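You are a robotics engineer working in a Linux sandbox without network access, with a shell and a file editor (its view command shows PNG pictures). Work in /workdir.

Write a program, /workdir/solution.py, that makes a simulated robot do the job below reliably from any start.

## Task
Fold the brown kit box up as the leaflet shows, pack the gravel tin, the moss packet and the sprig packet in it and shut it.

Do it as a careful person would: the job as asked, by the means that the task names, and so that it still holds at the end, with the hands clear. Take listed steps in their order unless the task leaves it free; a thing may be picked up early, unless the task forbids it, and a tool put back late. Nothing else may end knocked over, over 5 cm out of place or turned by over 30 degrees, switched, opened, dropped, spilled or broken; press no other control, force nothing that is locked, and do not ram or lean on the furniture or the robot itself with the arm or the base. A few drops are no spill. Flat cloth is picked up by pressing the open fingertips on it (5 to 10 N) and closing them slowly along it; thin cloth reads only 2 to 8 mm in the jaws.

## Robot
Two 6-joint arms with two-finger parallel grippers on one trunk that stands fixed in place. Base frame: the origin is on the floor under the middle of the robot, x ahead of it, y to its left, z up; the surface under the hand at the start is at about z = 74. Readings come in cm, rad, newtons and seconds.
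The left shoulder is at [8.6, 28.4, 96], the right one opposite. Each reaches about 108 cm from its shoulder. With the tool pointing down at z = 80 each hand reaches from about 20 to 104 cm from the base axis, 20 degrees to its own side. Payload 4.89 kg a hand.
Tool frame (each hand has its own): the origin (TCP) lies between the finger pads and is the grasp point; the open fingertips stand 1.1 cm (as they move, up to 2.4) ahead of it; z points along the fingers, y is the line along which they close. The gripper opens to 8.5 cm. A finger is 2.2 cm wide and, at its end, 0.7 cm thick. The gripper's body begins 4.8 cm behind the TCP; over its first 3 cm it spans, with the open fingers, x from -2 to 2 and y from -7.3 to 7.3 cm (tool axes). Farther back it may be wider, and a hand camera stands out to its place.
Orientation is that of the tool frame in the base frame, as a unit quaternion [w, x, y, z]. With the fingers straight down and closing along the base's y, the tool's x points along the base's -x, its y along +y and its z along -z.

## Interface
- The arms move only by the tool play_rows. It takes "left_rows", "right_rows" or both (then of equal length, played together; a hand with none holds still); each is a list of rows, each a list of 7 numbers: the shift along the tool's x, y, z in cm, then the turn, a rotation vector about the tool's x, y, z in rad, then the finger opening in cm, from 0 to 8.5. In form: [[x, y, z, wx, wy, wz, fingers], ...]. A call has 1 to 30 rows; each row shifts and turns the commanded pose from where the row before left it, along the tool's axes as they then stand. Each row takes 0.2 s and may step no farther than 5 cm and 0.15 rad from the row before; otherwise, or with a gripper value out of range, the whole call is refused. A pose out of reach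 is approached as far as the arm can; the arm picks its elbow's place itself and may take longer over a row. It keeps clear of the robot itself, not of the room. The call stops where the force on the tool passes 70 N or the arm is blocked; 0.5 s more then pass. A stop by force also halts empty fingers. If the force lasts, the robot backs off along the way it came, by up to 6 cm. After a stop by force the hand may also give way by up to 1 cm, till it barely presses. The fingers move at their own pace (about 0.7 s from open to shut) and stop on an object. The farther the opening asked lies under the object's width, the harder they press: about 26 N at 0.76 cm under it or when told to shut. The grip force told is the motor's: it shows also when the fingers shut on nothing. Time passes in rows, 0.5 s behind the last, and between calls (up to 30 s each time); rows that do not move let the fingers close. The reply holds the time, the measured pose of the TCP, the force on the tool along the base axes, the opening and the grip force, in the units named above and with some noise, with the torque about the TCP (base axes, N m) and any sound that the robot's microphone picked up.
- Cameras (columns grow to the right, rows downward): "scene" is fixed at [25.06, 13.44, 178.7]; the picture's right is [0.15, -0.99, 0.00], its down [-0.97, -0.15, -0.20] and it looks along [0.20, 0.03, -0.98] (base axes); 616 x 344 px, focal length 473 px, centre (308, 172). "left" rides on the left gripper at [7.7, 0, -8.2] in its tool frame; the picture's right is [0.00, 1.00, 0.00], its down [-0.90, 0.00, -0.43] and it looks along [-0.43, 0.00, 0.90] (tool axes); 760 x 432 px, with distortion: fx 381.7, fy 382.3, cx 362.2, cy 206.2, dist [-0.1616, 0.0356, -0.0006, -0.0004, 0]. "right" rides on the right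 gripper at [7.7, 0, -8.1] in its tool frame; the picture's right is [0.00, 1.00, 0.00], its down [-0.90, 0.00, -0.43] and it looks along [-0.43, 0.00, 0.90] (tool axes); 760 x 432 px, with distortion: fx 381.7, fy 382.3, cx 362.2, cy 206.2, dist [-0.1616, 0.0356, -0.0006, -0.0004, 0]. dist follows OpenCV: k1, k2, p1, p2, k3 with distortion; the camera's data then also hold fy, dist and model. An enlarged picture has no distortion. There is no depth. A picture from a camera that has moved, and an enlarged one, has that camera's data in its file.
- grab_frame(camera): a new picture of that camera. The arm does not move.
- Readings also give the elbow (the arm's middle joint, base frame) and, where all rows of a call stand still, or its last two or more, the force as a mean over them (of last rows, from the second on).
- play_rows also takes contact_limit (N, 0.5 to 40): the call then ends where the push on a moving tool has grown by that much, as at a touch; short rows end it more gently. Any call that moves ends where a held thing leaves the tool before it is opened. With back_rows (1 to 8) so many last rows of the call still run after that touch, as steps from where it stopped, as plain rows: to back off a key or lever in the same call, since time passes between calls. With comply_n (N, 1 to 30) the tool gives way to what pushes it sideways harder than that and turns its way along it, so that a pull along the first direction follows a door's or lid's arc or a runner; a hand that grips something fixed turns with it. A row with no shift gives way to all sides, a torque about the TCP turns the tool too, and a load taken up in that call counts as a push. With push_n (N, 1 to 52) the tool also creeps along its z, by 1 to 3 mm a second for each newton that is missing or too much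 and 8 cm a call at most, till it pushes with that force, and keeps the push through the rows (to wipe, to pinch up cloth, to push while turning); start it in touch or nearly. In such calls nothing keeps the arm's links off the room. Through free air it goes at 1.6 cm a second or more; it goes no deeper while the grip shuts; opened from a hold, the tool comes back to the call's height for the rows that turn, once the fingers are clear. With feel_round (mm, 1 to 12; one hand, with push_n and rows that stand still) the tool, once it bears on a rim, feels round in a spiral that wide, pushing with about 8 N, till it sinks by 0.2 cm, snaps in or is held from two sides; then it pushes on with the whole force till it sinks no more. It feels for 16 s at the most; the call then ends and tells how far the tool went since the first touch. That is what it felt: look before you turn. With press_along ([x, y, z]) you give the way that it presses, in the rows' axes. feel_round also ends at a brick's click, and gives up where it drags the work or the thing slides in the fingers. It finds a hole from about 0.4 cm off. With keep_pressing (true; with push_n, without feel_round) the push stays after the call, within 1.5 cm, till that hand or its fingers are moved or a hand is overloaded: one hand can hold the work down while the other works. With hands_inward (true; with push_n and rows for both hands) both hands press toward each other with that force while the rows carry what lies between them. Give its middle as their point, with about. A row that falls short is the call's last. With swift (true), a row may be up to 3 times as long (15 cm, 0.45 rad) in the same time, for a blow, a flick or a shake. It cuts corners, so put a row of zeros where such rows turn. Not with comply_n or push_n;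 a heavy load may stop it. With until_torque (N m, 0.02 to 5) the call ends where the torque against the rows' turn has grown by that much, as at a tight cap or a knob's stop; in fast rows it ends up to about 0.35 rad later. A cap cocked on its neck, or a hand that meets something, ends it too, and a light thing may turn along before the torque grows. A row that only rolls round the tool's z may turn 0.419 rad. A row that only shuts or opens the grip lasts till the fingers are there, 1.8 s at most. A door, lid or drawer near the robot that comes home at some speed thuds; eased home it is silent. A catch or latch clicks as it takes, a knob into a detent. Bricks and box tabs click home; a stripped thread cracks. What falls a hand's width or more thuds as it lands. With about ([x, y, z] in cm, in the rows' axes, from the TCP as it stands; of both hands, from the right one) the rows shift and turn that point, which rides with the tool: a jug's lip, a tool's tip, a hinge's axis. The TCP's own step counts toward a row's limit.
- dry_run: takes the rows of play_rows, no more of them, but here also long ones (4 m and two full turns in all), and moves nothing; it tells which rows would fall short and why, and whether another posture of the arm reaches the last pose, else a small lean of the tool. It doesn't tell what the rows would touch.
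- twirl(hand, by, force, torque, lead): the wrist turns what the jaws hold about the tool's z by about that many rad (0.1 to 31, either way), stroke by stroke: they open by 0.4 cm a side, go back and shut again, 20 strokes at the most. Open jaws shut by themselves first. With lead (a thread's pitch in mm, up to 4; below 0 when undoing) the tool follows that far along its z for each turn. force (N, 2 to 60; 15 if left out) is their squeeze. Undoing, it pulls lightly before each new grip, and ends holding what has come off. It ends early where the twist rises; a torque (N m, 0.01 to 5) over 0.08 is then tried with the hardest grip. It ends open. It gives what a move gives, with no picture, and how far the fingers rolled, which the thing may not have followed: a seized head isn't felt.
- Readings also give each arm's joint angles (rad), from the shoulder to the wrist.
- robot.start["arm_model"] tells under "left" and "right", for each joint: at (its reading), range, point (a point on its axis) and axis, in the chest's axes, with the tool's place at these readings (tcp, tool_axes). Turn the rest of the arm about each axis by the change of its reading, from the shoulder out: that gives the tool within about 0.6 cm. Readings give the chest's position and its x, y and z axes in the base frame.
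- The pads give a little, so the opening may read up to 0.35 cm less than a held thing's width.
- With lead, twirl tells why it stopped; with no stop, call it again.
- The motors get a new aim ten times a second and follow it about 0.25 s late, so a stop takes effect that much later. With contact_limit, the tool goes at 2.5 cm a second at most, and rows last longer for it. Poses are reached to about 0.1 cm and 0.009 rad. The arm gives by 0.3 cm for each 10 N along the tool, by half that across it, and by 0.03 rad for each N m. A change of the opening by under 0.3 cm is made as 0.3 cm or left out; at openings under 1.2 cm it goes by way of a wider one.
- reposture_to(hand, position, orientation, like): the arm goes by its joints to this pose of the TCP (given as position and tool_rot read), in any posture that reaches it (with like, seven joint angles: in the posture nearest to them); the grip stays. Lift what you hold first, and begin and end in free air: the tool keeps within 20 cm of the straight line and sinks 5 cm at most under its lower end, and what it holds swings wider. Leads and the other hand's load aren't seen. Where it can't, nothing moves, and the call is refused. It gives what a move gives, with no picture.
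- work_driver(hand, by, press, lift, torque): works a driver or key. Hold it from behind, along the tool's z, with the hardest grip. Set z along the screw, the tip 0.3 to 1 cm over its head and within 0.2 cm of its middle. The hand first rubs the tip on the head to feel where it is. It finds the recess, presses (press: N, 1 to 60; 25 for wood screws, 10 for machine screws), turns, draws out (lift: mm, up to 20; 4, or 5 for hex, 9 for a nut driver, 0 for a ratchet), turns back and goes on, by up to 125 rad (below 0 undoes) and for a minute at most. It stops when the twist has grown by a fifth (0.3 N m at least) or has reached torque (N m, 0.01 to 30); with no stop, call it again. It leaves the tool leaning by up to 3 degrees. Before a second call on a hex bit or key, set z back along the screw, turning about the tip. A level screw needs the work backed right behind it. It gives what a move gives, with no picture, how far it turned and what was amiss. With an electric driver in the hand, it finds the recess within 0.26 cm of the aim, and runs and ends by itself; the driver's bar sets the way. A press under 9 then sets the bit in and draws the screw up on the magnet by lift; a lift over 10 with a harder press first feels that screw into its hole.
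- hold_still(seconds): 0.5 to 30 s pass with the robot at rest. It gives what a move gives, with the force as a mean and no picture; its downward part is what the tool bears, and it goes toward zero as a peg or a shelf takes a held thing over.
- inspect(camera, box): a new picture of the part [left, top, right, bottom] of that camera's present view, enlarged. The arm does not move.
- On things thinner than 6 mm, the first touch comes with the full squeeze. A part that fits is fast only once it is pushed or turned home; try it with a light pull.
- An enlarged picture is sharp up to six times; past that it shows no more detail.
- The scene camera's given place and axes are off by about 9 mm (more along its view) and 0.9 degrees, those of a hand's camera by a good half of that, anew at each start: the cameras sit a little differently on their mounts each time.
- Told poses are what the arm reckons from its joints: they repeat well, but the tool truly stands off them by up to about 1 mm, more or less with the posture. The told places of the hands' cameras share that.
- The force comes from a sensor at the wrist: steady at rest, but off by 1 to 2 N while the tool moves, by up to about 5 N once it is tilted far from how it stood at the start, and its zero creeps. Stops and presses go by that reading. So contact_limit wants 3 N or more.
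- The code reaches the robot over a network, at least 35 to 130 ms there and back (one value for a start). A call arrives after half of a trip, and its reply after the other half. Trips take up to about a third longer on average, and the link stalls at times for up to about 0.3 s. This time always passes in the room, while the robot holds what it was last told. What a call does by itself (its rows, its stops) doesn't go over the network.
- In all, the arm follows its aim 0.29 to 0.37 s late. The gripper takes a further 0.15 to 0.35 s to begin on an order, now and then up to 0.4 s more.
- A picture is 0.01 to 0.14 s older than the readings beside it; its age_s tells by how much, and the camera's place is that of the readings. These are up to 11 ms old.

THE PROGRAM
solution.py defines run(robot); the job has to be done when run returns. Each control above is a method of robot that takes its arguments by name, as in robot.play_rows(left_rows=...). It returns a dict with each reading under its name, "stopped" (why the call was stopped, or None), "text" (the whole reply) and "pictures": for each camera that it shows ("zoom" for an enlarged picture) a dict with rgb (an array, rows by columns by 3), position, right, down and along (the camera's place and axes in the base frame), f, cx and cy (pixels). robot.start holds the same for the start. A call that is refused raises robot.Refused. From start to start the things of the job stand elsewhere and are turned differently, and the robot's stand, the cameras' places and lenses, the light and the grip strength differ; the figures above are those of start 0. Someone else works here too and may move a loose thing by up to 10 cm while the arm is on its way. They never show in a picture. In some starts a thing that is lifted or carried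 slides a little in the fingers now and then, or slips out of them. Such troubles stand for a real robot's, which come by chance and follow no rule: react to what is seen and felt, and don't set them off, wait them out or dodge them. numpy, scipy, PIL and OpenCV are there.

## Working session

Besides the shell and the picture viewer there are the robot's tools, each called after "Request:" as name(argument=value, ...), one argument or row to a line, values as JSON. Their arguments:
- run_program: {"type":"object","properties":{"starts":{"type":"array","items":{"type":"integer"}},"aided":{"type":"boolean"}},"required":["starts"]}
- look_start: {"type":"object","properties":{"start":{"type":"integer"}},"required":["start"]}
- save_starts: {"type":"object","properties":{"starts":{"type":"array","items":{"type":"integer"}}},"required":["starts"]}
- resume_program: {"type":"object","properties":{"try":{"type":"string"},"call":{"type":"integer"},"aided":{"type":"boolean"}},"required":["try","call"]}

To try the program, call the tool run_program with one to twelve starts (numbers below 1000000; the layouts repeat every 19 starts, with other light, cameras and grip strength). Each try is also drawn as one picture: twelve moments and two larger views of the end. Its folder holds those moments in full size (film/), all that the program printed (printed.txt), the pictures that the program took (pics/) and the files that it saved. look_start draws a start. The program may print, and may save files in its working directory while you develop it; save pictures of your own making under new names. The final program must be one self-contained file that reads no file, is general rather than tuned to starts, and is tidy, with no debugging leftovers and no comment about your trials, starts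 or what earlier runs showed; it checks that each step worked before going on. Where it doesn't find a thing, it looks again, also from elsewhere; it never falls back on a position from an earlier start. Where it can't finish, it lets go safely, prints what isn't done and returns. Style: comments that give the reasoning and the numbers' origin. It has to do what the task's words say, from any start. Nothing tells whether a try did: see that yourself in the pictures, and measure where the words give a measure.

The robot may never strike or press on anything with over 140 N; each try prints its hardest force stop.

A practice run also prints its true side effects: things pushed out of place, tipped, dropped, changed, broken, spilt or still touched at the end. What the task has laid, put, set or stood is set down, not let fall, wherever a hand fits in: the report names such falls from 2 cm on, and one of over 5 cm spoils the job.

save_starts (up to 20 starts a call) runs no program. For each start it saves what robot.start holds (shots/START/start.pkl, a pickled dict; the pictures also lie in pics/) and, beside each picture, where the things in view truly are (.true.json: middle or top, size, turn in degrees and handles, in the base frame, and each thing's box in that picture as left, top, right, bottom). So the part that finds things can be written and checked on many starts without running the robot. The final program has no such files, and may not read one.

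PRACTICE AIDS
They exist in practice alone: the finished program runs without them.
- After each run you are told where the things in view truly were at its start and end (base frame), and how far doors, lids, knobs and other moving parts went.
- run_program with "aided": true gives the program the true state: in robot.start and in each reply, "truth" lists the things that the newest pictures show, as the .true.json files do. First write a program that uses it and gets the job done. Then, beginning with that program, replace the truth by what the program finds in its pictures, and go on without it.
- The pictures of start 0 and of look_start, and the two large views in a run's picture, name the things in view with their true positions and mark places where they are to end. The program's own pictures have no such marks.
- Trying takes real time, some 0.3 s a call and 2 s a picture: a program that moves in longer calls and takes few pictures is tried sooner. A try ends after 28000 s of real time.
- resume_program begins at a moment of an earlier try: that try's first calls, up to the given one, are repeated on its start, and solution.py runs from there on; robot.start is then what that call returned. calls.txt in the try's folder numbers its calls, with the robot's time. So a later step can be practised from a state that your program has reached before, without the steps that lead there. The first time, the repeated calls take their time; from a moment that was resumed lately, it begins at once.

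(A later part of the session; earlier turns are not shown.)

```bash
cd /workdir && sed -n 1,420p src/f_job*
```

```text
# ---------------------------------------------------------------- the job

class Job:
    """The leaflet's steps, each with the looks and checks that go with it."""

    def __init__(self, robot):
        self.arms = Arms(robot)
        self.scene = Scene()
        self.place = None  # where the box is meant to stand for the steps at hand
        self.set_down = set()  # the items that the hand has laid in the box

    # ---- looking

    def tip(self, point, rotation, opening, finger=0):
        return self.scene.box.tip(point, rotation, opening, finger)

    def fingertips(self, hand, finger=0):
        return self.scene.box.from_base(self.arms.fingertips(hand, finger))

    def views(self, *hands):
        return [View(self.arms.picture(hand), hand, self.scene.mounts) for hand in hands]

    def hover(self, poses, hands=HANDS, creases=()):
        """Go to `poses()` and look; if the box is not where it was, follow it and look again."""
        for _ in range(3):
            self.arms.travel(**{hand: pose._replace(position=pose.position + too_close(hand, pose))
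                                for hand, pose in poses().items()})
            if self.scene.fit_box(self.views(*hands), creases) < 1.5:
                return
        raise Trouble("the box keeps moving")

    def overview(self, creases=(), height=28):
        self.hover(lambda: dict(left=self.tip((2, 28, height), tool(Y), 8.5),
                                right=self.tip((2, -14, height), tool(-Y), 8.5)), creases=creases)

    def scan_table(self, shapes=({},)):
        """Look over the whole table, first toward its near edge and then toward its back."""
        table, views = Frame(0, 0, 0, self.scene.table_z), []
        for y, lean in ((40, 14), (25, -3)):
            self.arms.travel(left=table.tip((38, y, 44), tool(-X, lean), 8.5),
                             right=table.tip((38, y - 52, 44), tool(-X, lean), 8.5))
            views += self.views(*HANDS)
        self.scene.search_box(views, shapes)
        return views

    def survey(self):
        views = self.scan_table()
        self.scene.find_items(views)
        self.scene.measure_room(views)

    def calibrate(self):
        """Views far apart at one heading show a camera's roll, other headings its shift, and
        low ones tell shift from tilt."""
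        views = []
        for left, right in (((0, 38, 26, tool(-X, 15)), (0, 0, 26, tool(-X, 15))),
                            ((0, 0, 26, tool(-X, 15)), (0, -38, 26, tool(-X, 15))),
                            ((0, 28, 26, tool(Y)), (0, -16, 26, tool(-Y))),
                            ((0, 36, 12, tool(Y)), (0, -15, 12, tool(-Y))),
                            ((0, 24, 14, tool(-Y)), (0, -14, 14, tool(Y)))):
            self.arms.travel(left=self.tip(left[:3], left[3], 8.5),
                             right=self.tip(right[:3], right[3], 8.5))
            views += self.views(*HANDS)
        self.scene.calibrate(views)

    # ---- placing the blank

    def work_place(self, y):
        """Square to the robot, at a handy 46 cm if that leaves table beside each side wall.

        A finger needs 16 cm from the middle; 3 cm more are for the errors of seeing and sliding.
        """
        near, far = self.scene.near_edge, self.scene.far_limit
        room = min(19, (far - near) / 2)
        return Frame(np.clip(46, near + room, far - room), y, 0, self.scene.table_z)

    def slide_blank(self, goal):
        """Push the blank over the table under both hands' open pads, set far apart."""
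        arms, scene, box = self.arms, self.scene, self.scene.box
        start, end = vec(box.x, box.y, box.yaw), vec(goal.x, goal.y, goal.yaw)
        # The pads creep over the card by a fifth of their way, and so go that much farther.
        way = [Frame(*(start + part * (end - start)), 0) for part in np.linspace(0, 1.2, 9)]
        paths = {}
        for hand, side, places in (("left", 1, range(28, 7, -4)), ("right", -1, [-15])):
            for y in places:
                spot = vec(3 if hand == "left" else 0, y, 0)
                # The fingers fold along their closing line, so they are dragged across it.
                heading = (way[-1].to_base(spot) - way[0].to_base(spot)) @ way[4].rotation
                heading *= np.sign(heading @ vec(-1, 0.3 * side, 0)) / np.linalg.norm(heading)
                path = [frame.tip(spot, tool(heading), 8.5) for frame in way]
                if not any(too_close(hand, pose).any() for pose in path):
                    break
            self.touch_card(hand, spot[:2], tool(heading), 8.5)
            # The arm gives 0.3 cm to 10 N, so aiming 0.7 cm too low presses with about 20 N.
            paths[hand] = [pose._replace(position=pose.position
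                                         + (arms.fingertips(hand)[2] - 0.7) * Z) for pose in path]
        scene.table_z = np.mean([arms.fingertips(hand)[2] for hand in HANDS]) - CARD
        arms.move(step=0.5, touch=40, **paths)
        arms.move(**{hand: arms.aim[hand]._replace(position=arms.aim[hand].position + 9 * Z)
                     for hand in HANDS})
        scene.box = Frame(*end, scene.table_z)

    def drag_tray(self, goal):
        """Once the front wall is locked, it is a handle."""
        point = vec(0, WALL_MIDDLE, 2.6)
        self.pinch("right", point, tool(-X), 3 * CARD)
        self.arms.go("right", goal.tip(point, tool(-X), 0), step=2)
        self.unpinch("right")
        self.scene.box = goal

    def bring_to_place(self):
        scene, goal = self.scene, self.place
        is_tray = scene.folds.get("front wall", 0) > 80
        move = self.drag_tray if is_tray else self.slide_blank
        for _ in range(7):
            # Turned first and carried sideways after, the lid keeps off what stands behind it.
            askew = abs(scene.box.yaw) > 12
            move(self.work_place(min(goal.y, scene.box.y + 4)) if askew else goal)
            self.overview(height=28 if is_tray else 20)
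            if scene.box.gap(goal) < 2:
                return
        raise Trouble("the box does not slide")

    def square_up(self):
        """Bring the blank to where both arms reach all round it, clear of the items."""
        scene = self.scene
        x = self.work_place(0).x
        in_line = [y for name in scene.items for item_x, y, _ in scene.item_outline(name)
                   if abs(item_x - x) < 16]
        # Between y = 22 and 28 the right arm still reaches the front and the left one the back.
        self.place = self.work_place(np.clip(max(in_line, default=0) - FRONT_END + 4, 22, 28))
        self.overview(height=20)
        self.bring_to_place()

    # ---- ways of handling card

    def touch_card(self, hand, spot, rotation, opening):
        """Come down briskly to 1.6 cm, then creep on till the table bears the fingertips."""
        self.arms.travel(**{hand: self.tip((*spot, 9), rotation, opening)})
        if (self.arms.go(hand, self.tip((*spot, 1.6), rotation, opening), step=0.5, touch=12)
                or not self.arms.go(hand, self.tip((*spot, -0.6), rotation, opening),
                                    step=0.15, touch=4)):
            raise Trouble("the card is not felt where it is seen")

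    def hold_down(self, hand, spot, lean, force=45):
        """Press the card onto the table with both fingertips, leaning out of the way.

        45 N keep it still against a push of 20 N. Set wider apart, the fingers would splay.
        """
        self.touch_card(hand, spot, tool(np.sign(lean) * Y, 0, lean), 3.5)
        self.arms.press(hand, force)

    def crease(self, hand, hinge, outward, length, rotation, angle, opening=8.5):
        """Raise a flat panel with the inner face of one finger and fold it over to `angle`.

        No finger gets under card that lies flat, so the pad is pressed against the panel's cut
        edge and takes it up by friction. Once the panel stays up a little, the finger goes
        under it. After six seconds at `angle` the crease keeps 0.6 of it.
        """
        arms = self.arms
        finger = int(np.sign(rotation[:, 1] @ outward))

        def at(reach, height, lean=5):
            return self.tip(vec(*hinge, height) + reach * outward,
                            turn(np.cross(Z, outward), lean) @ rotation, opening, finger)

        arms.go(hand, [at(length + 0.7, 9), at(length + 0.7, 0.6)])
        arms.go(hand, at(length + 0.7, -0.3), step=0.1, touch=3)
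        ground = max(self.fingertips(hand, finger)[2], -0.08)
        unloaded = arms.force(hand)
        # The tip scrapes along the table, or it would ride over the edge. 12 N on the edge
        # lifts the panel and stays well under the push at which the held card slides.
        radius = length - 0.5
        arms.go(hand, [at(length + 0.6, ground - 0.15), at(radius, ground - 0.15)], step=0.2)
        for _ in range(3):
            missing = 12 - (arms.force(hand) - unloaded) @ self.scene.box.rotation @ outward
            if abs(missing) < 1.5:
                break
            radius -= np.clip(missing / 24, -0.4, 0.4)  # arm and pad give 1 cm to 24 N
            arms.go(hand, at(radius, ground - 0.15), step=0.15)
        # The arc tightens as the crease's resistance builds up, which it does over 25 degrees.
        arc = [(radius - np.interp(a, (0, 25), (0, 0.2)), a) for a in np.linspace(3, 70, 24)]
        arms.go(hand, [at(r * cos(a), ground + r * sin(a)) for r, a in arc], step=0.5)
        arms.go(hand, [at(length * cos(70) + 0.8, length * sin(70) + 0.3),
                       at(length + 0.5, length * sin(70)), at(length + 0.5, 0.9)], step=1.5)
        radius, face = length - 1.1, CARD / 2
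        up = [at(length * cos(a) + face * sin(a), max(0.9, length * sin(a) - 1.1))
              for a in np.arange(30, 91, 7.5)]
        over = [at(radius * cos(a) + face * sin(a), face + radius * sin(a) - face * cos(a),
                   np.interp(a, (90, 160), (5, 10))) for a in np.linspace(90, angle, 9)]
        arms.go(hand, up + over[1:], step=1)
        arms.wait(6)
        arms.go(hand, over[-2::-1] + [at(1.5, length - 1), at(1.5, 9)], step=1.5)

    def fold_ear(self, hand, sx, sy, lean, end):
        """Sweep an ear in to the angle `end` with the shut fingers, round its side wall.

        At 3 cm over the table the knuckles pass above the wall, which leans out 0.7 cm there.
        """
        hinge, rotation = vec(sx * (HALF_X + 0.7), sy * EAR_HINGE, 3), tool(sy * Y, lean)
        # The shut fingers are 2.2 cm wide, 1.4 cm thick at the tips and 2.5 cm just behind them.
        corners = vec(*[(1.1 * u, half * v, -back) for u in (1, -1) for v in (1, -1)
                        for half, back in ((0.7, 0), (1.25, 0.6), (1.25, 2.3 / cos(lean)))])

        def at(angle, gap=0.0, lift=0.0):
            along = vec(-sx * sin(angle), sy * cos(angle), 0)
            outer = vec(sx * cos(angle), sy * sin(angle), 0)
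            return self.tip(hinge + touching(corners @ rotation.T, along, outer, 4.2)
                            + gap * outer + lift * Z, rotation, 0)

        self.arms.go(hand, [at(0, 1.5, 7), at(0, 1.5)])
        self.arms.go(hand, [at(a) for a in np.linspace(0, end, 19)], step=1)
        self.arms.wait(6)
        self.arms.go(hand, [at(a) for a in np.linspace(end, 70, 6)] + [at(70, 0.3, 7)], step=2)

    def pinch(self, hand, point, rotation, thickness):
        """Take a standing wall between the pads."""
        arms = self.arms
        arms.travel(**{hand: self.tip(point - 9 * rotation[:, 2], rotation, 3)})
        if arms.go(hand, self.tip(point, rotation, 3), step=0.5, touch=8):
            raise Trouble("a finger has landed on the wall it was to take")
        arms.go(hand, [self.tip(point, rotation, 0)] * 4)
        self.check_pinch(hand, thickness)

    def check_pinch(self, hand, thickness):
        """The pads' give makes a wall read a little thinner, a slanted grip a little thicker."""
        if not thickness - 0.2 < self.arms.width(hand) < thickness + 0.4:
            raise Trouble("the wall is not between the fingers")

    def unpinch(self, hand, distance=9):
        self.arms.grip(hand, 3)
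        self.arms.sync(hand)
        self.arms.shift(hand, -distance * self.arms.aim[hand].rotation[:, 2])

    def rocked(self, point, rotation, pivot, angle):
        """The pose of a hand that pinches the box at `point` and tips it about an edge along x."""
        tipped = turn(X, angle)
        return self.tip(pivot + tipped @ (point - pivot), tipped @ rotation, 0)

    # ---- the leaflet's steps

    def look_while_holding(self, hand, pose, creases):
        self.arms.travel(**{hand: pose})
        if self.scene.fit_box(self.views(hand), creases) > 2.5:
            raise Trouble("the box has slid from under the holding hand")

    def look_from_front(self, creases=()):
        self.look_while_holding("right", self.tip((0, -18, 16), tool(-Y), 8.5), creases)

    def look_from_back(self, creases=(), y=42):
        self.look_while_holding("left", self.tip((0, y, 17), tool(Y), 8.5), creases)

    def hold_floor(self):
        """Have the left hand hold the floor down, unless it does so already."""
        if self.fingertips("left")[2] > 1.5:
            self.hover(lambda: dict(left=self.tip((0, 6, 14), tool(Y, 0, 30), 3.5),
                                    right=self.tip((0, -22, 18), tool(-Y), 8.5)), hands=["right"])
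            self.hold_down("left", (0, 4), 30)
            self.look_from_front()

    def fold_until(self, name, least, expected, fold, look):
        """Fold a panel and look at it, until it stays at `least` degrees or more."""
        for _ in range(3):
            if self.scene.folds.get(name, 0) < least:
                fold()
                self.scene.folds[name] = expected
                look([name])
        if self.scene.folds[name] < least:
            raise Trouble(f"the {name} does not stay folded")

    def raise_sides(self):
        """Step 2. The ears stop a side wall at 137 degrees, so it comes back to about 77."""
        self.hold_floor()
        for side, sx in SIDES.items():
            fold = partial(self.crease, "right", (sx * HALF_X, -4), sx * X, WALL, tool(-Y), 137)
            self.fold_until(f"{side} side", 66, 75, fold, self.look_from_front)

    def fold_front_ears(self):
        """Step 3, in front. From 146 degrees an ear comes back to 80, clear of the front wall."""
        self.hold_floor()
        for side, sx in SIDES.items():
            fold = partial(self.fold_ear, "right", sx, -1, 0, 146)
            self.fold_until(f"{side} front ear", 70, 80, fold, self.look_from_front)
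        self.arms.ease_off("left", 12 * Z)

    def fold_back_ears(self):
        """Step 3, at the back. These ears must stand square, or they keep the back wall open.

        At the near ear the left wrist leans away from its own arm.
        """
        self.hover(lambda: dict(left=self.tip((0, 30, 18), tool(Y), 8.5),
                                right=self.tip((0, -4, 14), tool(-Y, 0, -30), 4)),
                   hands=["left"], creases=SIDE_WALLS)
        self.hold_down("right", (0, -2), -30)
        self.look_from_back(y=30)
        for side, sx in SIDES.items():
            fold = partial(self.fold_ear, "left", sx, 1, 0 if sx > 0 else 20, 160)
            self.fold_until(f"{side} back ear", 75, 88, fold, partial(self.look_from_back, y=30))
        self.arms.ease_off("right", 12 * Z)

    def bend_front_wall_over(self, grip_point, holder):
        """Get under the flat front end and lead it up and over, till the inner wall lies level."""
        arms, slanted = self.arms, tool(-X, 0, -30)

        def tipped(angles):
            return [self.rocked(grip_point, holder, vec(0, HALF_Y, 0), -a) for a in angles]

        def raising(angle):
            along, outer = vec(0, -cos(angle), sin(angle)), vec(0, -sin(angle), -cos(angle))
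            return self.tip(vec(-1, -HALF_Y, CARD / 2) + 9.7 * along + CARD / 2 * outer
                            - 0.8 * slanted[:, 1], slanted, 0)

        def rolling(angle):
            rotation = tool(-X, 0, np.interp(angle, (0, 90), (-30, 0)))
            along, outer = vec(0, sin(angle), cos(angle)), vec(0, -cos(angle), sin(angle))
            hinge = vec(-1, -HALF_Y + 0.67 * sin(angle / 2), 5.46 + 0.67 * cos(angle / 2))
            corners = vec(*[(0, half * v, -back) for v in (1, -1)
                            for half, back in ((0.7, 0), (1.25, 0.6))])
            return self.tip(hinge + touching(corners @ rotation.T, along, outer, 3.5), rotation, 0)

        # Tipping the tray back by 9 degrees lifts the front end 4.8 cm: room for a finger.
        arms.go("left", tipped((3, 6, 9)), step=0.5)
        arms.go("right", [self.tip((-1, y, z), slanted, 0)
                          for y, z in ((-24, 6), (-21.5, 1.6), (-20.3, 0.8))], step=1.5)
        arms.go("left", tipped((6, 3, 0)), step=0.3)
        arms.press("left", 15)
        arms.go("right", [raising(a) for a in range(15, 91, 5)]
                + [rolling(a) for a in range(5, 81, 5)], step=1)
        # The wall would spring out if let go, so the inner finger keeps it down while the hand
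        # opens and the outer finger goes behind the front wall.
        arms.go("right", self.tip((-1, -5.6, 6), tool(-X), 0), step=0.4)
        if np.linalg.norm(arms.force("right")) < 3:  # its two creases push back with about 9 N
            raise Trouble("the front wall has not come along")
        for opening in (1.4, 2.8, 4.3):
            arms.go("right", self.tip((-1, -6, 6), tool(-X), opening, 1), step=0.3)
        # The near ear has been swept along and props the inner wall. Each time the wall is eased,
        # the ear springs half of the way back.
        for height in (5, 6.2) * 4:
            arms.go("right", self.tip((-1, -6.05, height), tool(-X), 4.3, 1), step=0.4)

    def hook_front_wall(self):
        """The same for a wall that has been rolled before and has sprung out again.

        The outer finger pushes the front wall up, and the inner one comes down on the inner wall.
        """
        arms, slanted = self.arms, tool(-X, 0, -45)
        arms.press("left", 15)
        up = [vec(-1, -HALF_Y - 4.5 * cos(a) - 0.2, 4.5 * sin(a)) for a in range(30, 91, 10)]
        arms.go("right", self.tip(up[0] - 7 * slanted[:, 2], slanted, 8.5, -1))
        arms.go("right", [self.tip(point, slanted, 8.5, -1) for point in up], step=1)
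        for opening in (7, 5.5, 4.3):
            arms.go("right", self.tip(up[-1], slanted, opening, -1), step=0.5)
        arms.go("right", [self.tip(up[-1], tool(-X, 0, lean), 4.3, -1) for lean in (-30, -15, 0)],
                step=0.5)

    def lock_front_wall(self):
        """Roll the level inner wall down between the right hand's fingers and seat its tabs."""
        arms = self.arms

        def at(y, z, opening, finger=0):
            return self.tip((-1, y, z), tool(-X), opening, finger)

        # The inner finger bends the inner wall down, and the two walls are then drawn together.
        arms.go("right", at(-6.05, 1.9, 4.3, 1), step=0.4)
        for opening, height in ((3, 1.5), (2, 1.6)):
            arms.go("right", at(-10, height, opening, -1), step=0.3)
        # The tabs drag on the floor unless the hand rises a little as it shuts.
        for height in (1.9, 2.2, 2.5, 2.8, 3.1):
            arms.go("right", [at(-9.15, height, 0)] * 3, step=0.15)
            if arms.width("right") < 1.25:
                break
        if not 2.5 * CARD < arms.width("right") < 2.1:
            raise Trouble("the rolled wall is not between the fingers")
        # The pads, sliding down the pinched wall at about 33 N, draw the tabs into the slots.
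        for _ in range(4):
            loose = arms.width("right") + 0.6
            arms.grip("right", loose)
            arms.go("right", [at(WALL_MIDDLE, 3.4, loose)] + [at(WALL_MIDDLE, 3.4, 0)] * 4,
                    step=0.5)
            arms.go("right", at(WALL_MIDDLE - 0.15, 0.4, 0), step=0.15)
            arms.go("right", at(WALL_MIDDLE, 1.5, 0))
            if self.tabs_are_home():
                break
        arms.grip("right", 4)
        arms.go("right", at(WALL_MIDDLE, 8, 4))
        self.press_wall_top()
        if not self.tabs_are_home():
            raise Trouble("the tabs have not clicked into their slots")

    def tabs_are_home(self):
        """Each of the two tabs clicks as its slot takes it; nothing else here clicks."""
        return self.arms.clicks >= 2

    def press_wall_top(self):
        """Seat the inner wall fully: 30 N on its upper crease, long enough for that to set."""
        above, on, below = (self.tip((-1, -8.9, RIM + z), tool(-X), 0) for z in (4, 0.6, -1.5))
        self.arms.go("right", [above] * 4 + [on])
        self.arms.go("right", below, step=0.1, touch=38)
        self.arms.wait(4)
        self.arms.go("right", above)

    def roll_front_wall(self):
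        """Steps 4 to 6: the front wall up, over the ears, and its tabs into the floor's slots.

        The far side is held upright all the while, or the front wall would slip between the two
        splayed sides.
        """
        arms, folds = self.arms, self.scene.folds
        holder, grip_point = tool(Y, 0, 30), vec(HALF_X, 2, 2.3)
        self.hover(lambda: dict(left=self.tip((9.9, 4, 12), holder, 4),
                                right=self.tip((0, -22, 18), tool(-Y), 8.5)),
                   hands=["right"], creases=SIDE_WALLS)
        arms.travel(right=self.tip((-1, -25, 12), tool(-X, 0, -30), 0))
        # The far side leans out, so the open fingers come down astride it 0.75 cm farther out.
        arms.go("left", self.tip((9.9, 2, 8), holder, 4))
        if arms.go("left", self.tip((9.9, 2, 2.3), holder, 4), step=0.5, touch=8):
            raise Trouble("a finger has landed on the far side")
        arms.go("left", [self.tip(grip_point, holder, 2.5)] + [self.tip(grip_point, holder, 0)] * 4)
        self.check_pinch("left", CARD)
        if folds.get("front wall", 0) > 80:  # rolled in already, with the tabs beside their slots
            arms.press("left", 15)
```

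```bash
cd /workdir && sed -n 420,850p src/f_job*
```

```text
            arms.press("left", 15)
            arms.go("right", self.tip((-1, -6.05, 9), tool(-X), 4.3, 1))
        elif folds.get("wall top", 0) + folds.get("inner wall", 0) > 55:
            self.hook_front_wall()
        else:
            self.bend_front_wall_over(grip_point, holder)
        folds.update({"front wall": 50, "wall top": 45, "inner wall": 55})  # if it springs out
        self.lock_front_wall()
        self.unpinch("left")
        folds.update(TRAY)

    def raise_back_wall(self):
        """Step 7. Pushing on the lid would bend the lid's own crease instead, so the lid stays
        on the table and the tray is stood up over the back wall's crease and let down again.

        The left hand keeps the crease on the table. The half newton metre that it takes would
        turn the card between the pads, so the right hand pushes from under the floor.
        """
        arms, point, rotation = self.arms, vec(HALF_X, 7.2, 1.9), tool(Y, 0, -45)
        lifter = tool(-X, 0, -40)

        def rocking(angles):
            return [self.rocked(point - 0.1 * Z, rotation, vec(0, HALF_Y, 0.05), -a)
                    for a in angles]

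        def lifting(angles):
            # The floor's front edge lies on the finger's flank at first, later on its tip.
            return [self.tip(vec(-3, HALF_Y, 0) + turn(X, -a)
                             @ (0, -17.4, -np.interp(a, (20, 35, 50, 90), (2.6, 1.85, 1.25, 0.6))),
                             lifter, 0) for a in angles]

        self.overview()
        aside = self.tip((-3, -36, 16), lifter, 0)
        arms.travel(right=aside)
        self.pinch("left", point, rotation, CARD)
        arms.go("left", rocking(range(0, 21, 5)), step=0.5)
        arms.go("right", self.tip((-3, -14, 5), lifter, 0))
        arms.go("right", [self.tip((-3, y, 1.1), lifter, 0) for y in (-11.5, -9)] + lifting([20]),
                step=1)
        arms.move(left=rocking(range(20, 93, 4)), right=lifting(range(20, 93, 4)), step=1.5)
        arms.wait(6)
        arms.go("right", [self.tip((-3, -12, 22), lifter, 0), aside])
        arms.go("left", rocking(range(90, -1, -5)), step=0.5)
        self.unpinch("left")
        self.scene.folds.update({"back wall": 30, "lid": 0})
        self.overview(BACK)
        if self.scene.folds["back wall"] < 17:  # under the lid's weight it comes back to 30
            raise Trouble("the back wall has not kept its crease")

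    def in_box(self, name):
        return name in self.scene.items and np.abs(
            self.scene.box.from_base(self.scene.item_outline(name))[:, :2]).max() < HALF_Y

    def sighted(self, name, x, y, height):
        """Take a picture from over a point of the table; tells whether the item is in it."""
        pose = Frame(0, 0, 0, self.scene.table_z).tip((x, y, height), tool(-X), 8.5)
        self.arms.travel(right=pose._replace(position=pose.position + too_close("right", pose)))
        return name in self.scene.find_items(self.views("right"))

    def look_closely(self, name):
        """Look from right above the item's last place, then from aside, out of the glare."""
        for dx, dy, height in ((0, 0, 14), (-4, -7, 18), (-6, 0, 28), (0, 0, 14)):
            before = self.scene.items[name]
            if self.sighted(name, before.x + dx, before.y + dy, height) and np.linalg.norm(
                    self.scene.items[name].origin - before.origin) < 3:
                return True
        return False

    def search_table(self, name):
        """From 40 cm up, these views between them cover all the table that the arm reaches."""
        spots = ((45, 0), (45, -25), (65, -25), (65, 0), (45, 22), (30, -12), (32, 22))
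        return any(self.sighted(name, x, y, 40) and self.look_closely(name) for x, y in spots)

    def look_for(self, name):
        """Look where the item was seen last, then all over the table, then at the front wall."""
        if name in self.scene.items and self.look_closely(name) or self.search_table(name):
            return
        self.rake_front_wall(ITEMS[name].spot[0])
        if not self.search_table(name):
            raise Trouble(f"the {name} is nowhere to be seen")

    def draw_along(self, start, shift, lowest):
        """Come down over `start` with the shut fingers and draw what they meet along by `shift`.

        Tells whether they met something above the height `lowest`.
        """
        arms, table = self.arms, Frame(*start[:2], 0, self.scene.table_z)
        rotation = tool(shift / np.linalg.norm(shift) * (-1 if shift[0] > 0.5 else 1))
        arms.travel(right=table.tip(10 * Z, rotation, 0))
        met = arms.go("right", table.tip(lowest * Z, rotation, 0), step=0.3, touch=4)
        arms.shift("right", -0.15 * Z)
        # The pads creep over it by a fifth of their way.
        arms.shift("right", 1.2 * shift, step=0.4, touch=12)
        arms.shift("right", 8 * Z)
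        return met

    def steady_box(self):
        """Hold the box by its lid, or it would slide along with an item that is drawn in it."""
        self.overview(BACK)
        self.hold_down("left", (0, 20), 5, force=15)

    def rake_front_wall(self, x):
        """An item that slips as it crosses the wall may stay on it, or on its edge beside it.

        The fingers first draw it off by its top. Once they fit behind it, they tip it over.
        """
        self.steady_box()
        box = self.scene.box
        # 1.9 cm from the wall's middle the fingers just pass it. At 3.4 cm they clear an item that
        # lies flat and meet one on its edge, the lowest of which is 4 cm tall.
        for side in (1, -1):
            for _ in range(3):
                if not self.draw_along(box.to_base((x, WALL_MIDDLE + 1.9 * side, 0)),
                                       box.rotation @ (0, 4 * side, 0), 3.4):
                    break
        self.let_go()

    def best_grip(self, name, shift=(0, 0)):
        """The freest grip across an item, were it moved by `shift`: clearance, frame, opening."""
        scene, item, (length, width) = self.scene, self.scene.items[name], ITEMS[name][:2]
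        grips = []
        for yaw in (0, 30, -30, 60, -60, 90) if length == width else [item.yaw]:
            for opening in (width + 2.5, width + 1.3):
                frame = Frame(item.x + shift[0], item.y + shift[1], yaw, scene.table_z)
                # The fingers' backs, and the links that stand out 3.5 cm over their tips.
                hand = [(x, sign * (opening / 2 + y), z) for x in (-1.3, 0, 1.3) for sign in (1, -1)
                        for y, z in ((0, 0.8), (0.6, 0.8), (1.25, 1.4), (1.65, 4.3), (2.05, 4.3))]
                grips.append((min(scene.clearance(frame.to_base(hand), name), 0.5), frame, opening))
        return max(grips, key=lambda grip: grip[0])

    def nudge(self, name):
        """Draw an item clear of its neighbours with the fingertips on its top."""
        scene, item = self.scene, self.scene.items[name]
        low, high = scene.near_edge + 6, scene.far_limit - 6

        def merit(shift):
            way = [scene.item_outline(name) + part * shift for part in (0.3, 0.6, 1)]
            if (not min(low, item.x) <= item.x + shift[0] <= max(high, item.x)
                    or scene.clearance(np.concatenate(way), name) < -0.1):
                return -9
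            return self.best_grip(name, shift)[0]

        shift = max((length * vec(cos(a), sin(a), 0) for length in (2, 4, 6)
                     for a in range(0, 360, 30)), key=merit)
        with suppress(*self.arms.hitches):  # the grip is worth trying all the same
            if self.in_box(name):
                self.steady_box()
            self.draw_along(item.origin + 0.5 * shift / np.linalg.norm(shift), shift, 1.5)
        self.let_go()

    def tip_over(self, name, frame):
        """Lay an item flat that stands on its edge along the x of `frame`, on its freer side.

        The fingers come down 0.6 cm beside it and push at 3.2 cm, far over its 2 cm wide foot.
        """
        self.let_go()
        ways = sorted((sign * frame.rotation @ Y for sign in (1, -1)),
                      key=lambda way: way @ (frame.origin - self.scene.box.origin))
        way = max(ways, key=lambda way: self.best_grip(name, 3 * way)[0])
        self.draw_along(frame.origin - 2.7 * way, 3 * way, 3.2)

    def pack_item(self, name, insist):
        arms, spot = self.arms, ITEMS[name].spot
        _, frame, opening = self.best_grip(name)
        # Close to the robot, the wrist (26 cm over the tips) leans away from its own arm.
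        shift = too_close("right", frame.tip((0, 0, 0.8), tool(-X), opening)) @ frame.rotation
        rotation = tool(-X, *np.degrees(shift[:2] / 26))
        floor = CARD * self.in_box(name)
        arms.travel(right=frame.tip((0, 0, 8), rotation, opening))
        arms.go("right", frame.tip((0, 0, floor + 0.8), rotation, opening), step=0.5, touch=5)
        # Shutting on the top of an item that has been moved would flip it. A stop that keeps
        # coming is from a wall or a neighbour, and the item may then be in reach all the same.
        if self.fingertips("right")[2] > (2 * ITEM_HEIGHT if insist else floor + 1.4):
            raise Trouble(f"a finger has landed on the {name} or on something beside it")
        arms.grip("right", 0)
        width = arms.width("right")
        if abs(width - ITEM_HEIGHT) < 0.45:
            self.tip_over(name, frame)
            raise Trouble(f"the {name} stood on its edge")
        # The pads' give takes up to 0.35 cm off the reading. The three items differ by more.
        if not -0.45 < width - ITEMS[name].width < 0.3:
            raise Trouble(f"the {name} is not between the fingers")

        def carry(frame, points, **options):
            poses = [frame.tip(point, rotation, width)._replace(opening=0) for point in points]
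            arms.go("right", poses, carrying=True, **options)
            if arms.width("right") < width - 0.5:
                raise Trouble(f"the {name} has slipped from the fingers")

        # A slip must not let it fall far, so it is carried just over the other items (tips at
        # 4 cm) and raised only to cross the wall (tips at 8 cm).
        height, way = 4, [(spot[0], -17, 4), (spot[0], -17, 8), (spot[0], -3, 8)]
        if self.in_box(name):
            way = []
        elif self.fingertips("right")[1] > -17:
            height, way = 8, way[2:]
        carry(frame, [(0, 0, height)], step=3)
        carry(self.scene.box, way + [(*spot, 4)], step=3)
        carry(self.scene.box, [(*spot, 0.6 + CARD)], step=0.4, touch=4)
        self.set_down.add(name)
        self.scene.items[name] = Frame(*self.scene.box.to_base((*spot, 0))[:2], self.scene.box.yaw,
                                       self.scene.table_z)
        arms.grip("right", min(width + 1.1, 8.5))
        arms.shift("right", 9 * Z)

    def pack(self):
        """In the task's order. An item that has merely fallen in is taken up and laid properly."""
        for name in ITEMS:
            for attempt in range(6):
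                if name in self.set_down and self.in_box(name):
                    break
                self.set_down.discard(name)
                self.overview(BACK)
                self.look_for(name)
                # After three misses, something unseen may be in the fingers' way.
                if self.best_grip(name)[0] < 0 or attempt == 3:
                    self.nudge(name)
                    self.look_for(name)
                try:
                    self.pack_item(name, insist=attempt > 1)
                except self.arms.hitches as trouble:
                    print(f"Trying again: {trouble}")
                    self.let_go()
                self.look_for(name)
            if not self.in_box(name):
                raise Trouble(f"the {name} does not get into the box")
        if not all(map(self.in_box, ITEMS)):  # the last look has taken in all three
            raise Trouble("an item has left the box")

    def draw_tray_over(self):
        """To where the items lay, so that the left arm reaches round the lid."""
        self.place = self.work_place(-8)
        self.overview(BACK)
        if self.scene.box.gap(self.place) > 2:
            self.bring_to_place()

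    def fold_wings_and_flap(self):
        """Step 8, with the lid laid on the table for it.

        The wings must stand square to pass inside the side walls. The flap is left at about 63
        degrees: it then springs against the front wall and keeps the lid shut.
        """
        self.arms.travel(left=self.tip((0, 46, 22), tool(Y), 8.5))
        self.hold_down("right", (0, 19.5), -25)
        self.scene.folds.update({"back wall": 0, "lid": 0})
        self.look_from_back()
        fold = partial(self.crease, "left", (0, FLAP_HINGE), Y, FLAP_END - FLAP_HINGE, tool(-X),
                       110, opening=3)
        self.fold_until("flap", 45, 62, fold, self.look_from_back)
        self.scene.folds["flap"] = 62  # from behind, its outline is the same at 115 degrees
        for side, sx in SIDES.items():
            fold = partial(self.crease, "left", (sx * WING_HINGE, 28), sx * X,
                           WING_END - WING_HINGE, tool(Y), 160)
            self.fold_until(f"{side} wing", 75, 92, fold, self.look_from_back)
        self.arms.ease_off("right", 12 * Z)

    def behind(self, hinge, reach, angle):
        """The left hand's shut fingers on the outside of a panel that stands at `angle`."""
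        pusher = tool(Y, 0, 45)
        along, outer = vec(0, cos(angle), sin(angle)), vec(0, sin(angle), -cos(angle))
        corners = np.outer((1.1, -1.1), pusher[:, 0])
        return self.tip(hinge + touching(corners, along, outer, reach), pusher, 0)

    def stand_lid_up(self):
        """Tip the tray forward to get a finger under the lid's end, and lead the lid up."""
        arms, pusher, point = self.arms, tool(Y, 0, 45), vec(0, WALL_MIDDLE, 2.4)

        def tipped(angles):
            return [self.rocked(point, tool(-X), vec(0, -HALF_Y - CARD / 2, 0), a) for a in angles]

        def under_end(angles):
            # Back wall and lid are 23.6 cm long together; the fingers reach 2.5 cm under the end.
            return [self.tip(BACK_CREASE + 23.75 * vec(0, cos(a), sin(a)) + pusher @ (1.1, 0, 2.5),
                             pusher, 0) for a in angles]

        self.pinch("right", point, tool(-X), 3 * CARD)
        arms.travel(left=self.tip((0, 40, 10), pusher, 0))
        arms.go("left", self.tip((0, 37, 2), pusher, 0))
        arms.go("right", tipped(range(2, 13, 2)), step=0.5)
        arms.go("left", under_end([9]), step=1)
        arms.move(left=under_end((10, 14, 18)), right=tipped((8, 4, 0)), step=1)
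        arms.go("left", under_end(range(22, 47, 4))
                + [self.behind(BACK_CREASE, 21, a) for a in range(50, 96, 5)], step=2)
        arms.go("left", [self.behind(LID_CREASE, reach, 98) for reach in (14, 12, 10)], step=1.5)
        self.unpinch("right", 5)

    def lean_lid_over(self):
        """Bend the lid's own crease to 65 degrees, while the right hand holds the front wall.

        The fingers' slanted ends come down on the wall's outer edge, and so also bar its way.
        """
        arms, holder = self.arms, tool(-Y, 0, -40)
        arms.go("right", [self.tip((0, y, z), holder, 6) for y, z in ((-12, 8), (-10, 6.8))])
        if not arms.go("right", self.tip((0, -10, 4.5), holder, 6), step=0.15, touch=3):
            raise Trouble("the front wall is not felt where it is seen")
        arms.press("right", 10)
        if self.fingertips("right")[2] < RIM - 1:
            raise Trouble("the fingers have slid off the front wall")
        arms.go("left", [self.behind(LID_CREASE, 10, a) for a in range(100, 141, 5)], step=1.5)
        arms.wait(3)
        arms.ease_off("right", 0.6 * Z)
        arms.go("right", self.tip((0, -22, 14), holder, 6))
        arms.go("left", [self.behind(LID_CREASE, reach, a)
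                         for a, reach in ((145, 9.3), (150, 8.6), (155, 8))], step=1.5)
        self.scene.folds.update({"back wall": 90, "lid": 64})
        self.look_from_front()

    def tuck_flap(self):
        """The right hand straddles the lid's front corner, which it bends in and leads down."""
        arms, backstop = self.arms, tool(Y, 0, 30)

        def astride(gape, out, hinge_y):
            """One finger on the lid, which gapes by `gape`, and one on the flap.

            With `out` at 0 they hold the flap square. The pushed back wall gives to `hinge_y`.
            """
            along, outer = vec(0, -cos(gape), sin(gape)), vec(0, sin(gape), cos(gape))
            reach = FLAP_HINGE - LID_HINGE + out - 7 * cos(22)
            return self.tip(vec(0, hinge_y, LID_CREASE[2]) + reach * along + CARD / 2 * outer,
                            tool(-X, 0, gape - 22), 7, 1)

        arms.go("right", [self.tip((0, -16, 22), tool(-X), 7), astride(40, 3, HALF_Y)])
        arms.go("right", [astride(gape, 3, HALF_Y) for gape in (35, 30, 24)], step=1.5)
        # The lid is now under the right hand; the left one goes behind the box as a backstop.
        arms.go("left", [self.tip((0, 7, 14), tool(Y, 0, 45), 0)]
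                + [self.tip(point, backstop, 8.5) for point in ((0, 16, 12), (0, 14, 1))])
        arms.go("left", self.tip((0, 11.15, 1), backstop, 8.5), step=1)
        arms.go("right", [astride(24, out, 10.35) for out in (1.5, 0.5, -0.5)]
                + [astride(gape, -0.5, 10.35) for gape in (20, 16, 13, 10)], step=0.5)
        arms.go("right", [astride(gape, 2.5, 10.65) for gape in (10, 6, 3, 0, -1)], step=0.5)
        arms.wait(3)
        arms.shift("right", 10 * Z)
        arms.go("left", [self.tip((0, 15, 3), backstop, 8.5), self.tip((0, 30, 20), backstop, 8.5)])

    def lid_gape(self):
        self.overview(BACK)
        return 180 - self.scene.folds["back wall"] - self.scene.folds["lid"]

    def shut(self):
        """Step 9, from wherever the lid stands. Within 12 degrees of shut, its flap is in."""
        folds, gape = self.scene.folds, self.lid_gape()
        if gape > 140:
            self.stand_lid_up()
        elif gape > 12:
            self.arms.travel(left=self.tip((0, 32, 18), tool(Y, 0, 45), 0),
                             right=self.tip((0, -22, 14), tool(-Y, 0, -40), 0))
        if gape > 12:
            self.lean_lid_over()
            self.tuck_flap()
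            folds.update({"back wall": 88, "lid": 92, "flap": 75})
            gape = self.lid_gape()
        if gape < 12:
            self.press_wall_top()  # handling the tray lets the rolled wall creep up
            gape = self.lid_gape()
        if gape > 4 or folds["back wall"] < 80:  # 4 degrees are what the view is good for
            raise Trouble("the lid stands open")

    # ---- carrying on after trouble

    def let_go(self):
        """Set down what hangs in the fingers, open them and draw both hands back and up."""
        arms, hitches = self.arms, self.arms.hitches
        arms.wait(1)  # fingers that have lost their load take that long to shut
        for hand in ("right", "left"):
            height = arms.fingertips(hand)[2] - self.scene.table_z
            with suppress(*hitches):
                if arms.width(hand) > arms.aim[hand].opening + 1.5 and height > 1.5:
                    arms.shift(hand, (1 - height) * Z, step=0.4, touch=4)
            if height < 24:
                with suppress(*hitches):
                    arms.grip(hand, min(max(arms.width(hand) + 1.5, 3), 8.5))
                    arms.ease_off(hand, -8 * arms.aim[hand].rotation[:, 2])
                with suppress(*hitches):
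                    arms.shift(hand, max(0, self.scene.table_z + 26 - arms.fingertips(hand)[2]) * Z)

    def find_box_again(self):
        """After trouble the box may have moved and its loose panels may stand otherwise."""
        # Should the box have to be searched for, these are the shapes that a step can leave it in.
        if self.tabs_are_home():
            self.scene.folds.update(TRAY)
            loose, angles = BACK, [(0, 0), (25, 0), (75, 50), (88, 92)]
        else:
            loose = ("front wall", "wall top", "inner wall", *SIDE_WALLS)
            angles = [(5, 0, 0), (50, 45, 55), (90, 80, 100, 90, 90)]
        try:
            self.overview(loose)
        except Trouble:
            self.scan_table([{**self.scene.folds, **dict(zip(loose, shape))} for shape in angles])
            self.overview(loose)
        if self.scene.box.gap(self.place) > 5:
            self.bring_to_place()

    def work(self, steps):
        """Each step has four attempts."""
        for index, step in enumerate(steps):
            for attempt in range(4):
                try:
                    if attempt and self.place is not None:
                        self.find_box_again()
                    step()
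                    break
                except self.arms.hitches as trouble:
                    print(f"Trouble in {step.__name__}: {trouble}")
                    self.let_go()
            else:
                print("Not done:", ", ".join(left.__name__ for left in steps[index:]))
                return
        print("The box is folded, packed and shut.")


def touching(corners, along, outer, reach):
    """Where fingertips must be, from a hinge, to touch a panel `reach` cm along its outer face.

    `corners` are the fingers' corners as seen from the tips. The contact passes smoothly from
    one corner to the next as the panel turns.
    """
    depth = -corners @ outer
    weights = np.exp(4 * (depth - depth.max()))
    contact = weights @ corners / weights.sum()
    return (reach - contact @ along) * along + (CARD / 2 + depth.max()) * outer


def run(robot):
    job = Job(robot)
    job.work([job.survey, job.square_up, job.calibrate, job.raise_sides, job.fold_front_ears,
              job.fold_back_ears, job.roll_front_wall, job.raise_back_wall, job.pack,
              job.draw_tray_over, job.fold_wings_and_flap, job.shut])
```

```bash
cd /workdir && cat src/c_shapes* src/d_eyes*
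```

```text
# ---------------------------------------------------------------- shapes

# The kit's blank as measured lying flat, in the box frame. Hinges lie in the middle of the card.
CARD = 0.3
HALF_X, HALF_Y = 9.15, 9.65  # the floor
WALL = 5.3
EAR_HINGE = 9.35
FRONT_END = -21.0  # the tips of the inner wall's tabs
LID_HINGE, FLAP_HINGE, FLAP_END = 14.95, 33.25, 37.8
WING_HINGE, WING_END = 8.67, 13.25
RIM = WALL + CARD  # the walls' tops over the table
WALL_MIDDLE = -9.32  # the rolled front wall is three layers thick
BACK_CREASE, LID_CREASE = vec(0, HALF_Y, CARD / 2), vec(0, HALF_Y, CARD / 2 + WALL)  # box shut
SIDES = {"far": 1, "near": -1}
ENDS = {"front": -1, "back": 1}
SIDE_WALLS = ("far side", "near side")  # each ear that is folded makes them sag a few degrees
# The creases that the locked front wall holds square.
TRAY = dict.fromkeys([*SIDE_WALLS, "far front ear", "near front ear", "front wall", "wall top",
                      "inner wall"], 90)
BACK = ("back wall", "lid")  # the two that stay loose until the box is shut

Panel = namedtuple("Panel", "parent hinge outward outline")


def mirrored(*half):
    return [(sign * x, y) for x, y in half for sign in (1, -1)]


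def list_panels():
    """The panels, each after the one it hangs on; all outlines are convex."""
    panels = {
        "floor": Panel(None, (0, 0), Y, mirrored((HALF_X, -HALF_Y), (HALF_X, HALF_Y))),
        "front wall": Panel("floor", (0, -HALF_Y), -Y, mirrored((9.15, -HALF_Y), (9.15, -14.96))),
        "wall top": Panel("front wall", (0, -14.96), -Y, mirrored((8.9, -14.96), (8.9, -15.63))),
        "inner wall": Panel("wall top", (0, -15.63), -Y, mirrored((8.9, -15.63), (8.6, -20.7))),
        "back wall": Panel("floor", (0, HALF_Y), Y, mirrored((9.15, HALF_Y), (9.15, LID_HINGE))),
        "lid": Panel("back wall", (0, LID_HINGE), Y,
                     mirrored((WING_HINGE, LID_HINGE), (WING_HINGE, FLAP_HINGE))),
        "flap": Panel("lid", (0, FLAP_HINGE), Y, mirrored((8.2, FLAP_HINGE), (7.2, FLAP_END))),
    }
    top = HALF_X + WALL
    wing = [(WING_HINGE, 15.6), (10.3, 16.15), (11.5, 17.35), (12.5, 18.9), (WING_END, 20.7),
            (WING_END, 30.95), (WING_HINGE, 32.8)]
    ear = [(9.4, EAR_HINGE), (14.3, EAR_HINGE), (14.3, 13.4), (13.3, 15.25), (9.4, 15.25)]
    for side, sx in SIDES.items():
        panels[f"{side} side"] = Panel("floor", (sx * HALF_X, 0), sx * X, [
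            (sx * x, sy * EAR_HINGE) for x in (HALF_X, top) for sy in (1, -1)])
        for end, sy in ENDS.items():
            panels[f"{side} {end} ear"] = Panel(f"{side} side", (0, sy * EAR_HINGE), sy * Y,
                                                [(sx * x, sy * y) for x, y in ear])
        panels[f"{side} tab"] = Panel("inner wall", (0, -20.7), -Y, [
            (sx * x, y) for x in (3.4, 6.8) for y in (-20.7, FRONT_END)])
        panels[f"{side} wing"] = Panel("lid", (sx * WING_HINGE, 0), sx * X,
                                       [(sx * x, y) for x, y in wing])
    return panels


PANELS = list_panels()


def prism(outline, height):
    return np.array([(x, y, z) for z in (0, height) for x, y in outline], float)


def box_solids(folds):
    """The corners of every panel in the box frame, with the creases bent by `folds`."""
    placed, solids = {None: (np.eye(3), np.zeros(3))}, []
    for name, panel in PANELS.items():
        rotation, offset = placed[panel.parent]
        if folds.get(name):
            hinge = vec(*panel.hinge, CARD / 2)
            bend = turn(np.cross(panel.outward, Z), folds[name])
            rotation, offset = rotation @ bend, offset + rotation @ (hinge - bend @ hinge)
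        placed[name] = rotation, offset
        solids.append(prism(panel.outline, CARD) @ rotation.T + offset)
    return solids


# The things to pack: measured length (along their own x) and width, colour, spot in the box.
# The box fills from the back, and each spot leaves the opened fingers room at the walls.
Item = namedtuple("Item", "length width colour spot")
ITEM_HEIGHT = 2.0
ITEMS = {
    "gravel tin": Item(5.3, 5.3, "white", (4.4, 3.0)),
    "moss packet": Item(7.5, 4.5, "green", (-3.2, 3.0)),
    "sprig packet": Item(8.5, 4.0, "pink", (0.0, -3.5)),
}


def item_solid(name):
    length, width = ITEMS[name][:2]
    if length == width:
        outline = [(width / 2 * cos(a), width / 2 * sin(a)) for a in range(0, 360, 20)]
    else:
        outline = mirrored((length / 2, -width / 2), (length / 2, width / 2))
    return prism(outline, ITEM_HEIGHT)


# ---------------------------------------------------------------- eyes

CLIPPED = 252  # from here up, a channel may truly be brighter than it reads


def table_colour(pixels):
    """The teal table top's red, green and blue; with little of it in view, its usual ones."""
    u, _, v = np.log(pixels / pixels[:, 1:2]).T
    table = pixels[(u < -0.17) & (np.abs(v + 0.06) < 0.2)]
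    # Its red is the last to clip, and so is the measure of its brightness.
    red = np.median(table[:, 0]) if len(table) > 2000 else 105
    true = table[(table[:, 1] < CLIPPED) & (table[:, 0] > red / 2)]
    return red * (np.median(true / true[:, :1], axis=0) if len(true) > 2000 else vec(1, 1.42, 1.34))


def restore_highlights(rgb, clipped):
    """Work out clipped channels from the one that is left; `rgb` is relative to the table.

    Where red has clipped and blue has not, it is card; where red is left, it is table. White
    things would have to lie in 1.7 times the usual light to be either, and are left as they are.
    """
    card = vec(1.55, 0.91, 0.71)
    warm = clipped[..., :1]
    light = np.where(warm, rgb[..., 2:] / card[2], rgb[..., :1])
    known = (light < 1.35) & ~(warm & clipped[..., 2:])
    return np.where(clipped & known, np.maximum(rgb, light * np.where(warm, card, 1)), rgb)


class View:
    """One picture of a hand's camera, freed of distortion and sorted into colours.

    Colours are told apart by log(R/G) and log(B/G), which shade leaves alone, and are taken
    relative to the teal table top, which cancels the camera's colour cast.
    """

    SIZE = (960, 560)  # holds the whole picture once its barrel distortion is undone
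    CARD_EDGE = 0.28  # half the way from the table's colour to the card's

    def __init__(self, picture, hand, mounts):
        self.hand, self.mounts = hand, mounts
        self.told_position = vec(*picture["position"])
        self.told_axes = np.column_stack([picture[key] for key in ("right", "down", "along")])
        self.focal, self.centre = picture["f"], np.array(self.SIZE) / 2
        lens = vec([picture["f"], 0, picture["cx"]],
                   [0, picture.get("fy", picture["f"]), picture["cy"]], [0, 0, 1])
        pinhole = vec([self.focal, 0, self.centre[0]], [0, self.focal, self.centre[1]], [0, 0, 1])
        maps = cv2.initUndistortRectifyMap(lens, vec(*picture.get("dist", [0] * 5)), None,
                                           pinhole, self.SIZE, cv2.CV_32FC1)
        smooth = cv2.GaussianBlur(np.asarray(picture["rgb"], np.float32), (0, 0), 0.9)
        rgb = cv2.remap(smooth, *maps, cv2.INTER_LINEAR) + 4
        lit = rgb[..., 1] > 28  # any darker, the grain drowns the colour
        table = table_colour(rgb[lit])
        red, green, blue = np.moveaxis(restore_highlights(rgb / table, rgb > CLIPPED), 2, 0)
        u, v = np.log(red / green), np.log(blue / green)
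        self.off_table = np.hypot(u, v).astype(np.float32)
        # Typical (u, v): card (0.53, -0.25), the moss packet (0.1, -0.8), the sprig packet
        # (0.56, 0.27), the tin's white lid (0.38, -0.05). Glare fades the packets toward white.
        card = lit & (u > 0.36) & (u < 0.8) & (v < -0.15) & (v > -0.55)
        moss = lit & (u < 0.3) & (v < -0.25)
        sprig = (green > 0.35) & (u > 0.36) & (u < 0.9) & (v > 0.14)
        # In the box the card's glow warms the tin, to a u - v of 0.67; the card there lies beyond.
        pale = (green > 0.55) & (u > 0.23) & (u < 0.55) & (u - v < 0.67) & (v > -0.3) & (v < 0.2)
        self.colour = {"table": lit & (self.off_table < 0.2), "card": card, "green": moss,
                       "pink": sprig, "white": pale & ~(moss | sprig)}

    def camera(self):
        """Where the camera truly is: its told pose, put right by the error of its mount."""
        mount = self.mounts[self.hand]
        return (self.told_position + self.told_axes @ mount[:3],
                self.told_axes @ turn(mount[3:], 1))

    def project(self, points):
        """Pixels of points in the base frame; NaN for those beside or behind the camera."""
        position, axes = self.camera()
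        local = (points - position) @ axes
        depth = np.where(local[..., 2:] > 1, local[..., 2:], np.nan)
        return self.centre + self.focal * local[..., :2] / depth

    def on_level(self, pixels, height):
        position, axes = self.camera()
        rays = np.insert((pixels - self.centre) / self.focal, 2, 1, axis=-1) @ axes.T
        return position + rays * (height - position[2]) / rays[..., 2:]

    @staticmethod
    def sample(image, pixels):
        pixels = np.nan_to_num(pixels, nan=-9).astype(np.float32)
        return cv2.remap(image.astype(np.float32), pixels, None, cv2.INTER_LINEAR)

    def hulls(self, solids):
        """All corners' pixels, and for each solid the indices of those round its outline."""
        pixels = self.project(np.concatenate(solids))
        hulls, first = [], 0
        for solid in solids:
            own = pixels[first:first + len(solid)].astype(np.float32)
            if not np.isnan(own).any():
                hulls.append(first + cv2.convexHull(own, returnPoints=False).ravel())
            first += len(solid)
        return pixels, hulls

    def cover(self, solids):
        pixels, hulls = self.hulls(solids)
        mask = np.zeros(self.SIZE[::-1], np.uint8)
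        for hull in hulls:
            cv2.fillConvexPoly(mask, np.int32(16 * pixels[hull]), 1, shift=4)
        return mask

    def count(self, cover, **weights):
        """The pixels of each named colour within `cover`, weighted and summed."""
        return sum(weight * cv2.countNonZero(cover & self.colour[colour].view(np.uint8))
                   for colour, weight in weights.items())

    def card_edges(self, solids, reach):
        """Pair the model's outline with the card's edge against the table, `reach` px around.

        Gives the two corners of each piece of outline and the edge's pixel. An edge against
        anything else, such as a finger or the floor, is left out.
        """
        pixels, hulls = self.hulls(solids)
        pieces = [(a, b, part) for hull in hulls for a, b in zip(hull, np.roll(hull, -1))
                  for length in [min(np.linalg.norm(pixels[b] - pixels[a]), 2000)]
                  for part in np.arange(3, length - 2, 6) / length]
        if not pieces:
            return np.zeros(0, int), np.zeros(0, int), np.zeros((0, 2))
        a, b, part = map(np.array, zip(*pieces))
        along = pixels[b] - pixels[a]
        points = pixels[a] + part[:, None] * along
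        outward = along[:, ::-1] * (1, -1) / np.linalg.norm(along, axis=1, keepdims=True)

        def across(image, offsets):
            return self.sample(image, points[:, None] + offsets[:, None] * outward[:, None])

        offsets = np.arange(-reach, reach + 1.0)
        level = across(self.off_table, offsets) - self.CARD_EDGE
        crossing = ((level[:, :-1] > 0) & (level[:, 1:] <= 0)
                    & (across(self.colour["card"], offsets[:-1] - 2.5) > 0.5)
                    & (across(self.colour["table"], offsets[1:] + 2.5) > 0.5))
        nearest = np.where(crossing, np.abs(offsets[:-1] + 0.5), np.inf).argmin(axis=1)
        in_the_open = across(self.cover(solids), vec(2, 5)).max(axis=1) < 0.5
        found = np.flatnonzero(crossing.any(axis=1) & in_the_open)
        inner, outer = level[found, nearest[found]], level[found, nearest[found] + 1]
        offset = offsets[nearest[found]] + inner / (inner - outer)
        return a[found], b[found], points[found] + offset[:, None] * outward[found]

    def misses(self, solids, edges):
        """How many pixels each edge lies outside its piece of the outline."""
        a, b, seen = edges
        pixels = self.project(np.concatenate(solids))
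        along, to_edge = pixels[b] - pixels[a], seen - pixels[a]
        return np.nan_to_num((to_edge[:, 0] * along[:, 1] - to_edge[:, 1] * along[:, 0])
                             / np.linalg.norm(along, axis=1), nan=self.SIZE[0])

    def patches(self, colour, height, least, most):
        """The middles of the patches of a colour that cover `least` to `most` cm2."""
        mask = cv2.morphologyEx(self.colour[colour].view(np.uint8), cv2.MORPH_CLOSE,
                                np.ones((5, 5)))
        for contour in cv2.findContours(mask, cv2.RETR_LIST, cv2.CHAIN_APPROX_SIMPLE)[0]:
            outline = self.on_level(contour[:, 0].astype(float), height)[:, :2]
            moments = cv2.moments(outline.astype(np.float32))
            if least < moments["m00"] < most:
                yield moments["m10"] / moments["m00"], moments["m01"] / moments["m00"]


def climb(score, guess, strides, halvings=4):
    """Step each value up and down while `score` grows, then halve the strides."""
    best, top = vec(*guess), score(guess)
    for halving in range(halvings):
        steps = [sign * step / 2**halving for step in np.diag(strides) if step.any()
                 for sign in (1, -1)]
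        for _ in range(12):
            before = top
            for step in steps:
                value = score(best + step)
                if value > top:
                    best, top = best + step, value
            if top == before:
                break
    return best, top


def overlap(views, solids, **weights):
    """The weighted pixels inside the model's outline, less those that show the table."""
    return sum(view.count(view.cover(solids), table=-1, **weights) for view in views)


def fit_edges(views, solids_of, guess, spread, reaches=(12, 6, 3, 3)):
    """Least squares of the outline's misses, with `spread` as the guess's uncertainty.

    Gives the values, their standard errors and each view's misses.
    """
    values = guess
    for reach in reaches:
        solids = solids_of(values)
        edges = [view.card_edges(solids, reach) for view in views]

        def misses(values):
            solids = solids_of(values)
            return [view.misses(solids, found) for view, found in zip(views, edges)]

        # Solving for the step, in units of `spread`, keeps the solver from leaping at the start.
        fit = least_squares(lambda step: np.concatenate([*misses(values + step * spread),
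                                                         (values - guess) / spread + step]),
                            0 * spread, loss="cauchy", f_scale=reach / 3, max_nfev=12)
        values = values + fit.x * spread
    errors = spread * np.sqrt(np.diag(np.linalg.inv(fit.jac.T @ fit.jac + np.eye(len(guess)) / 10)))
    return values, errors, misses(values)
```

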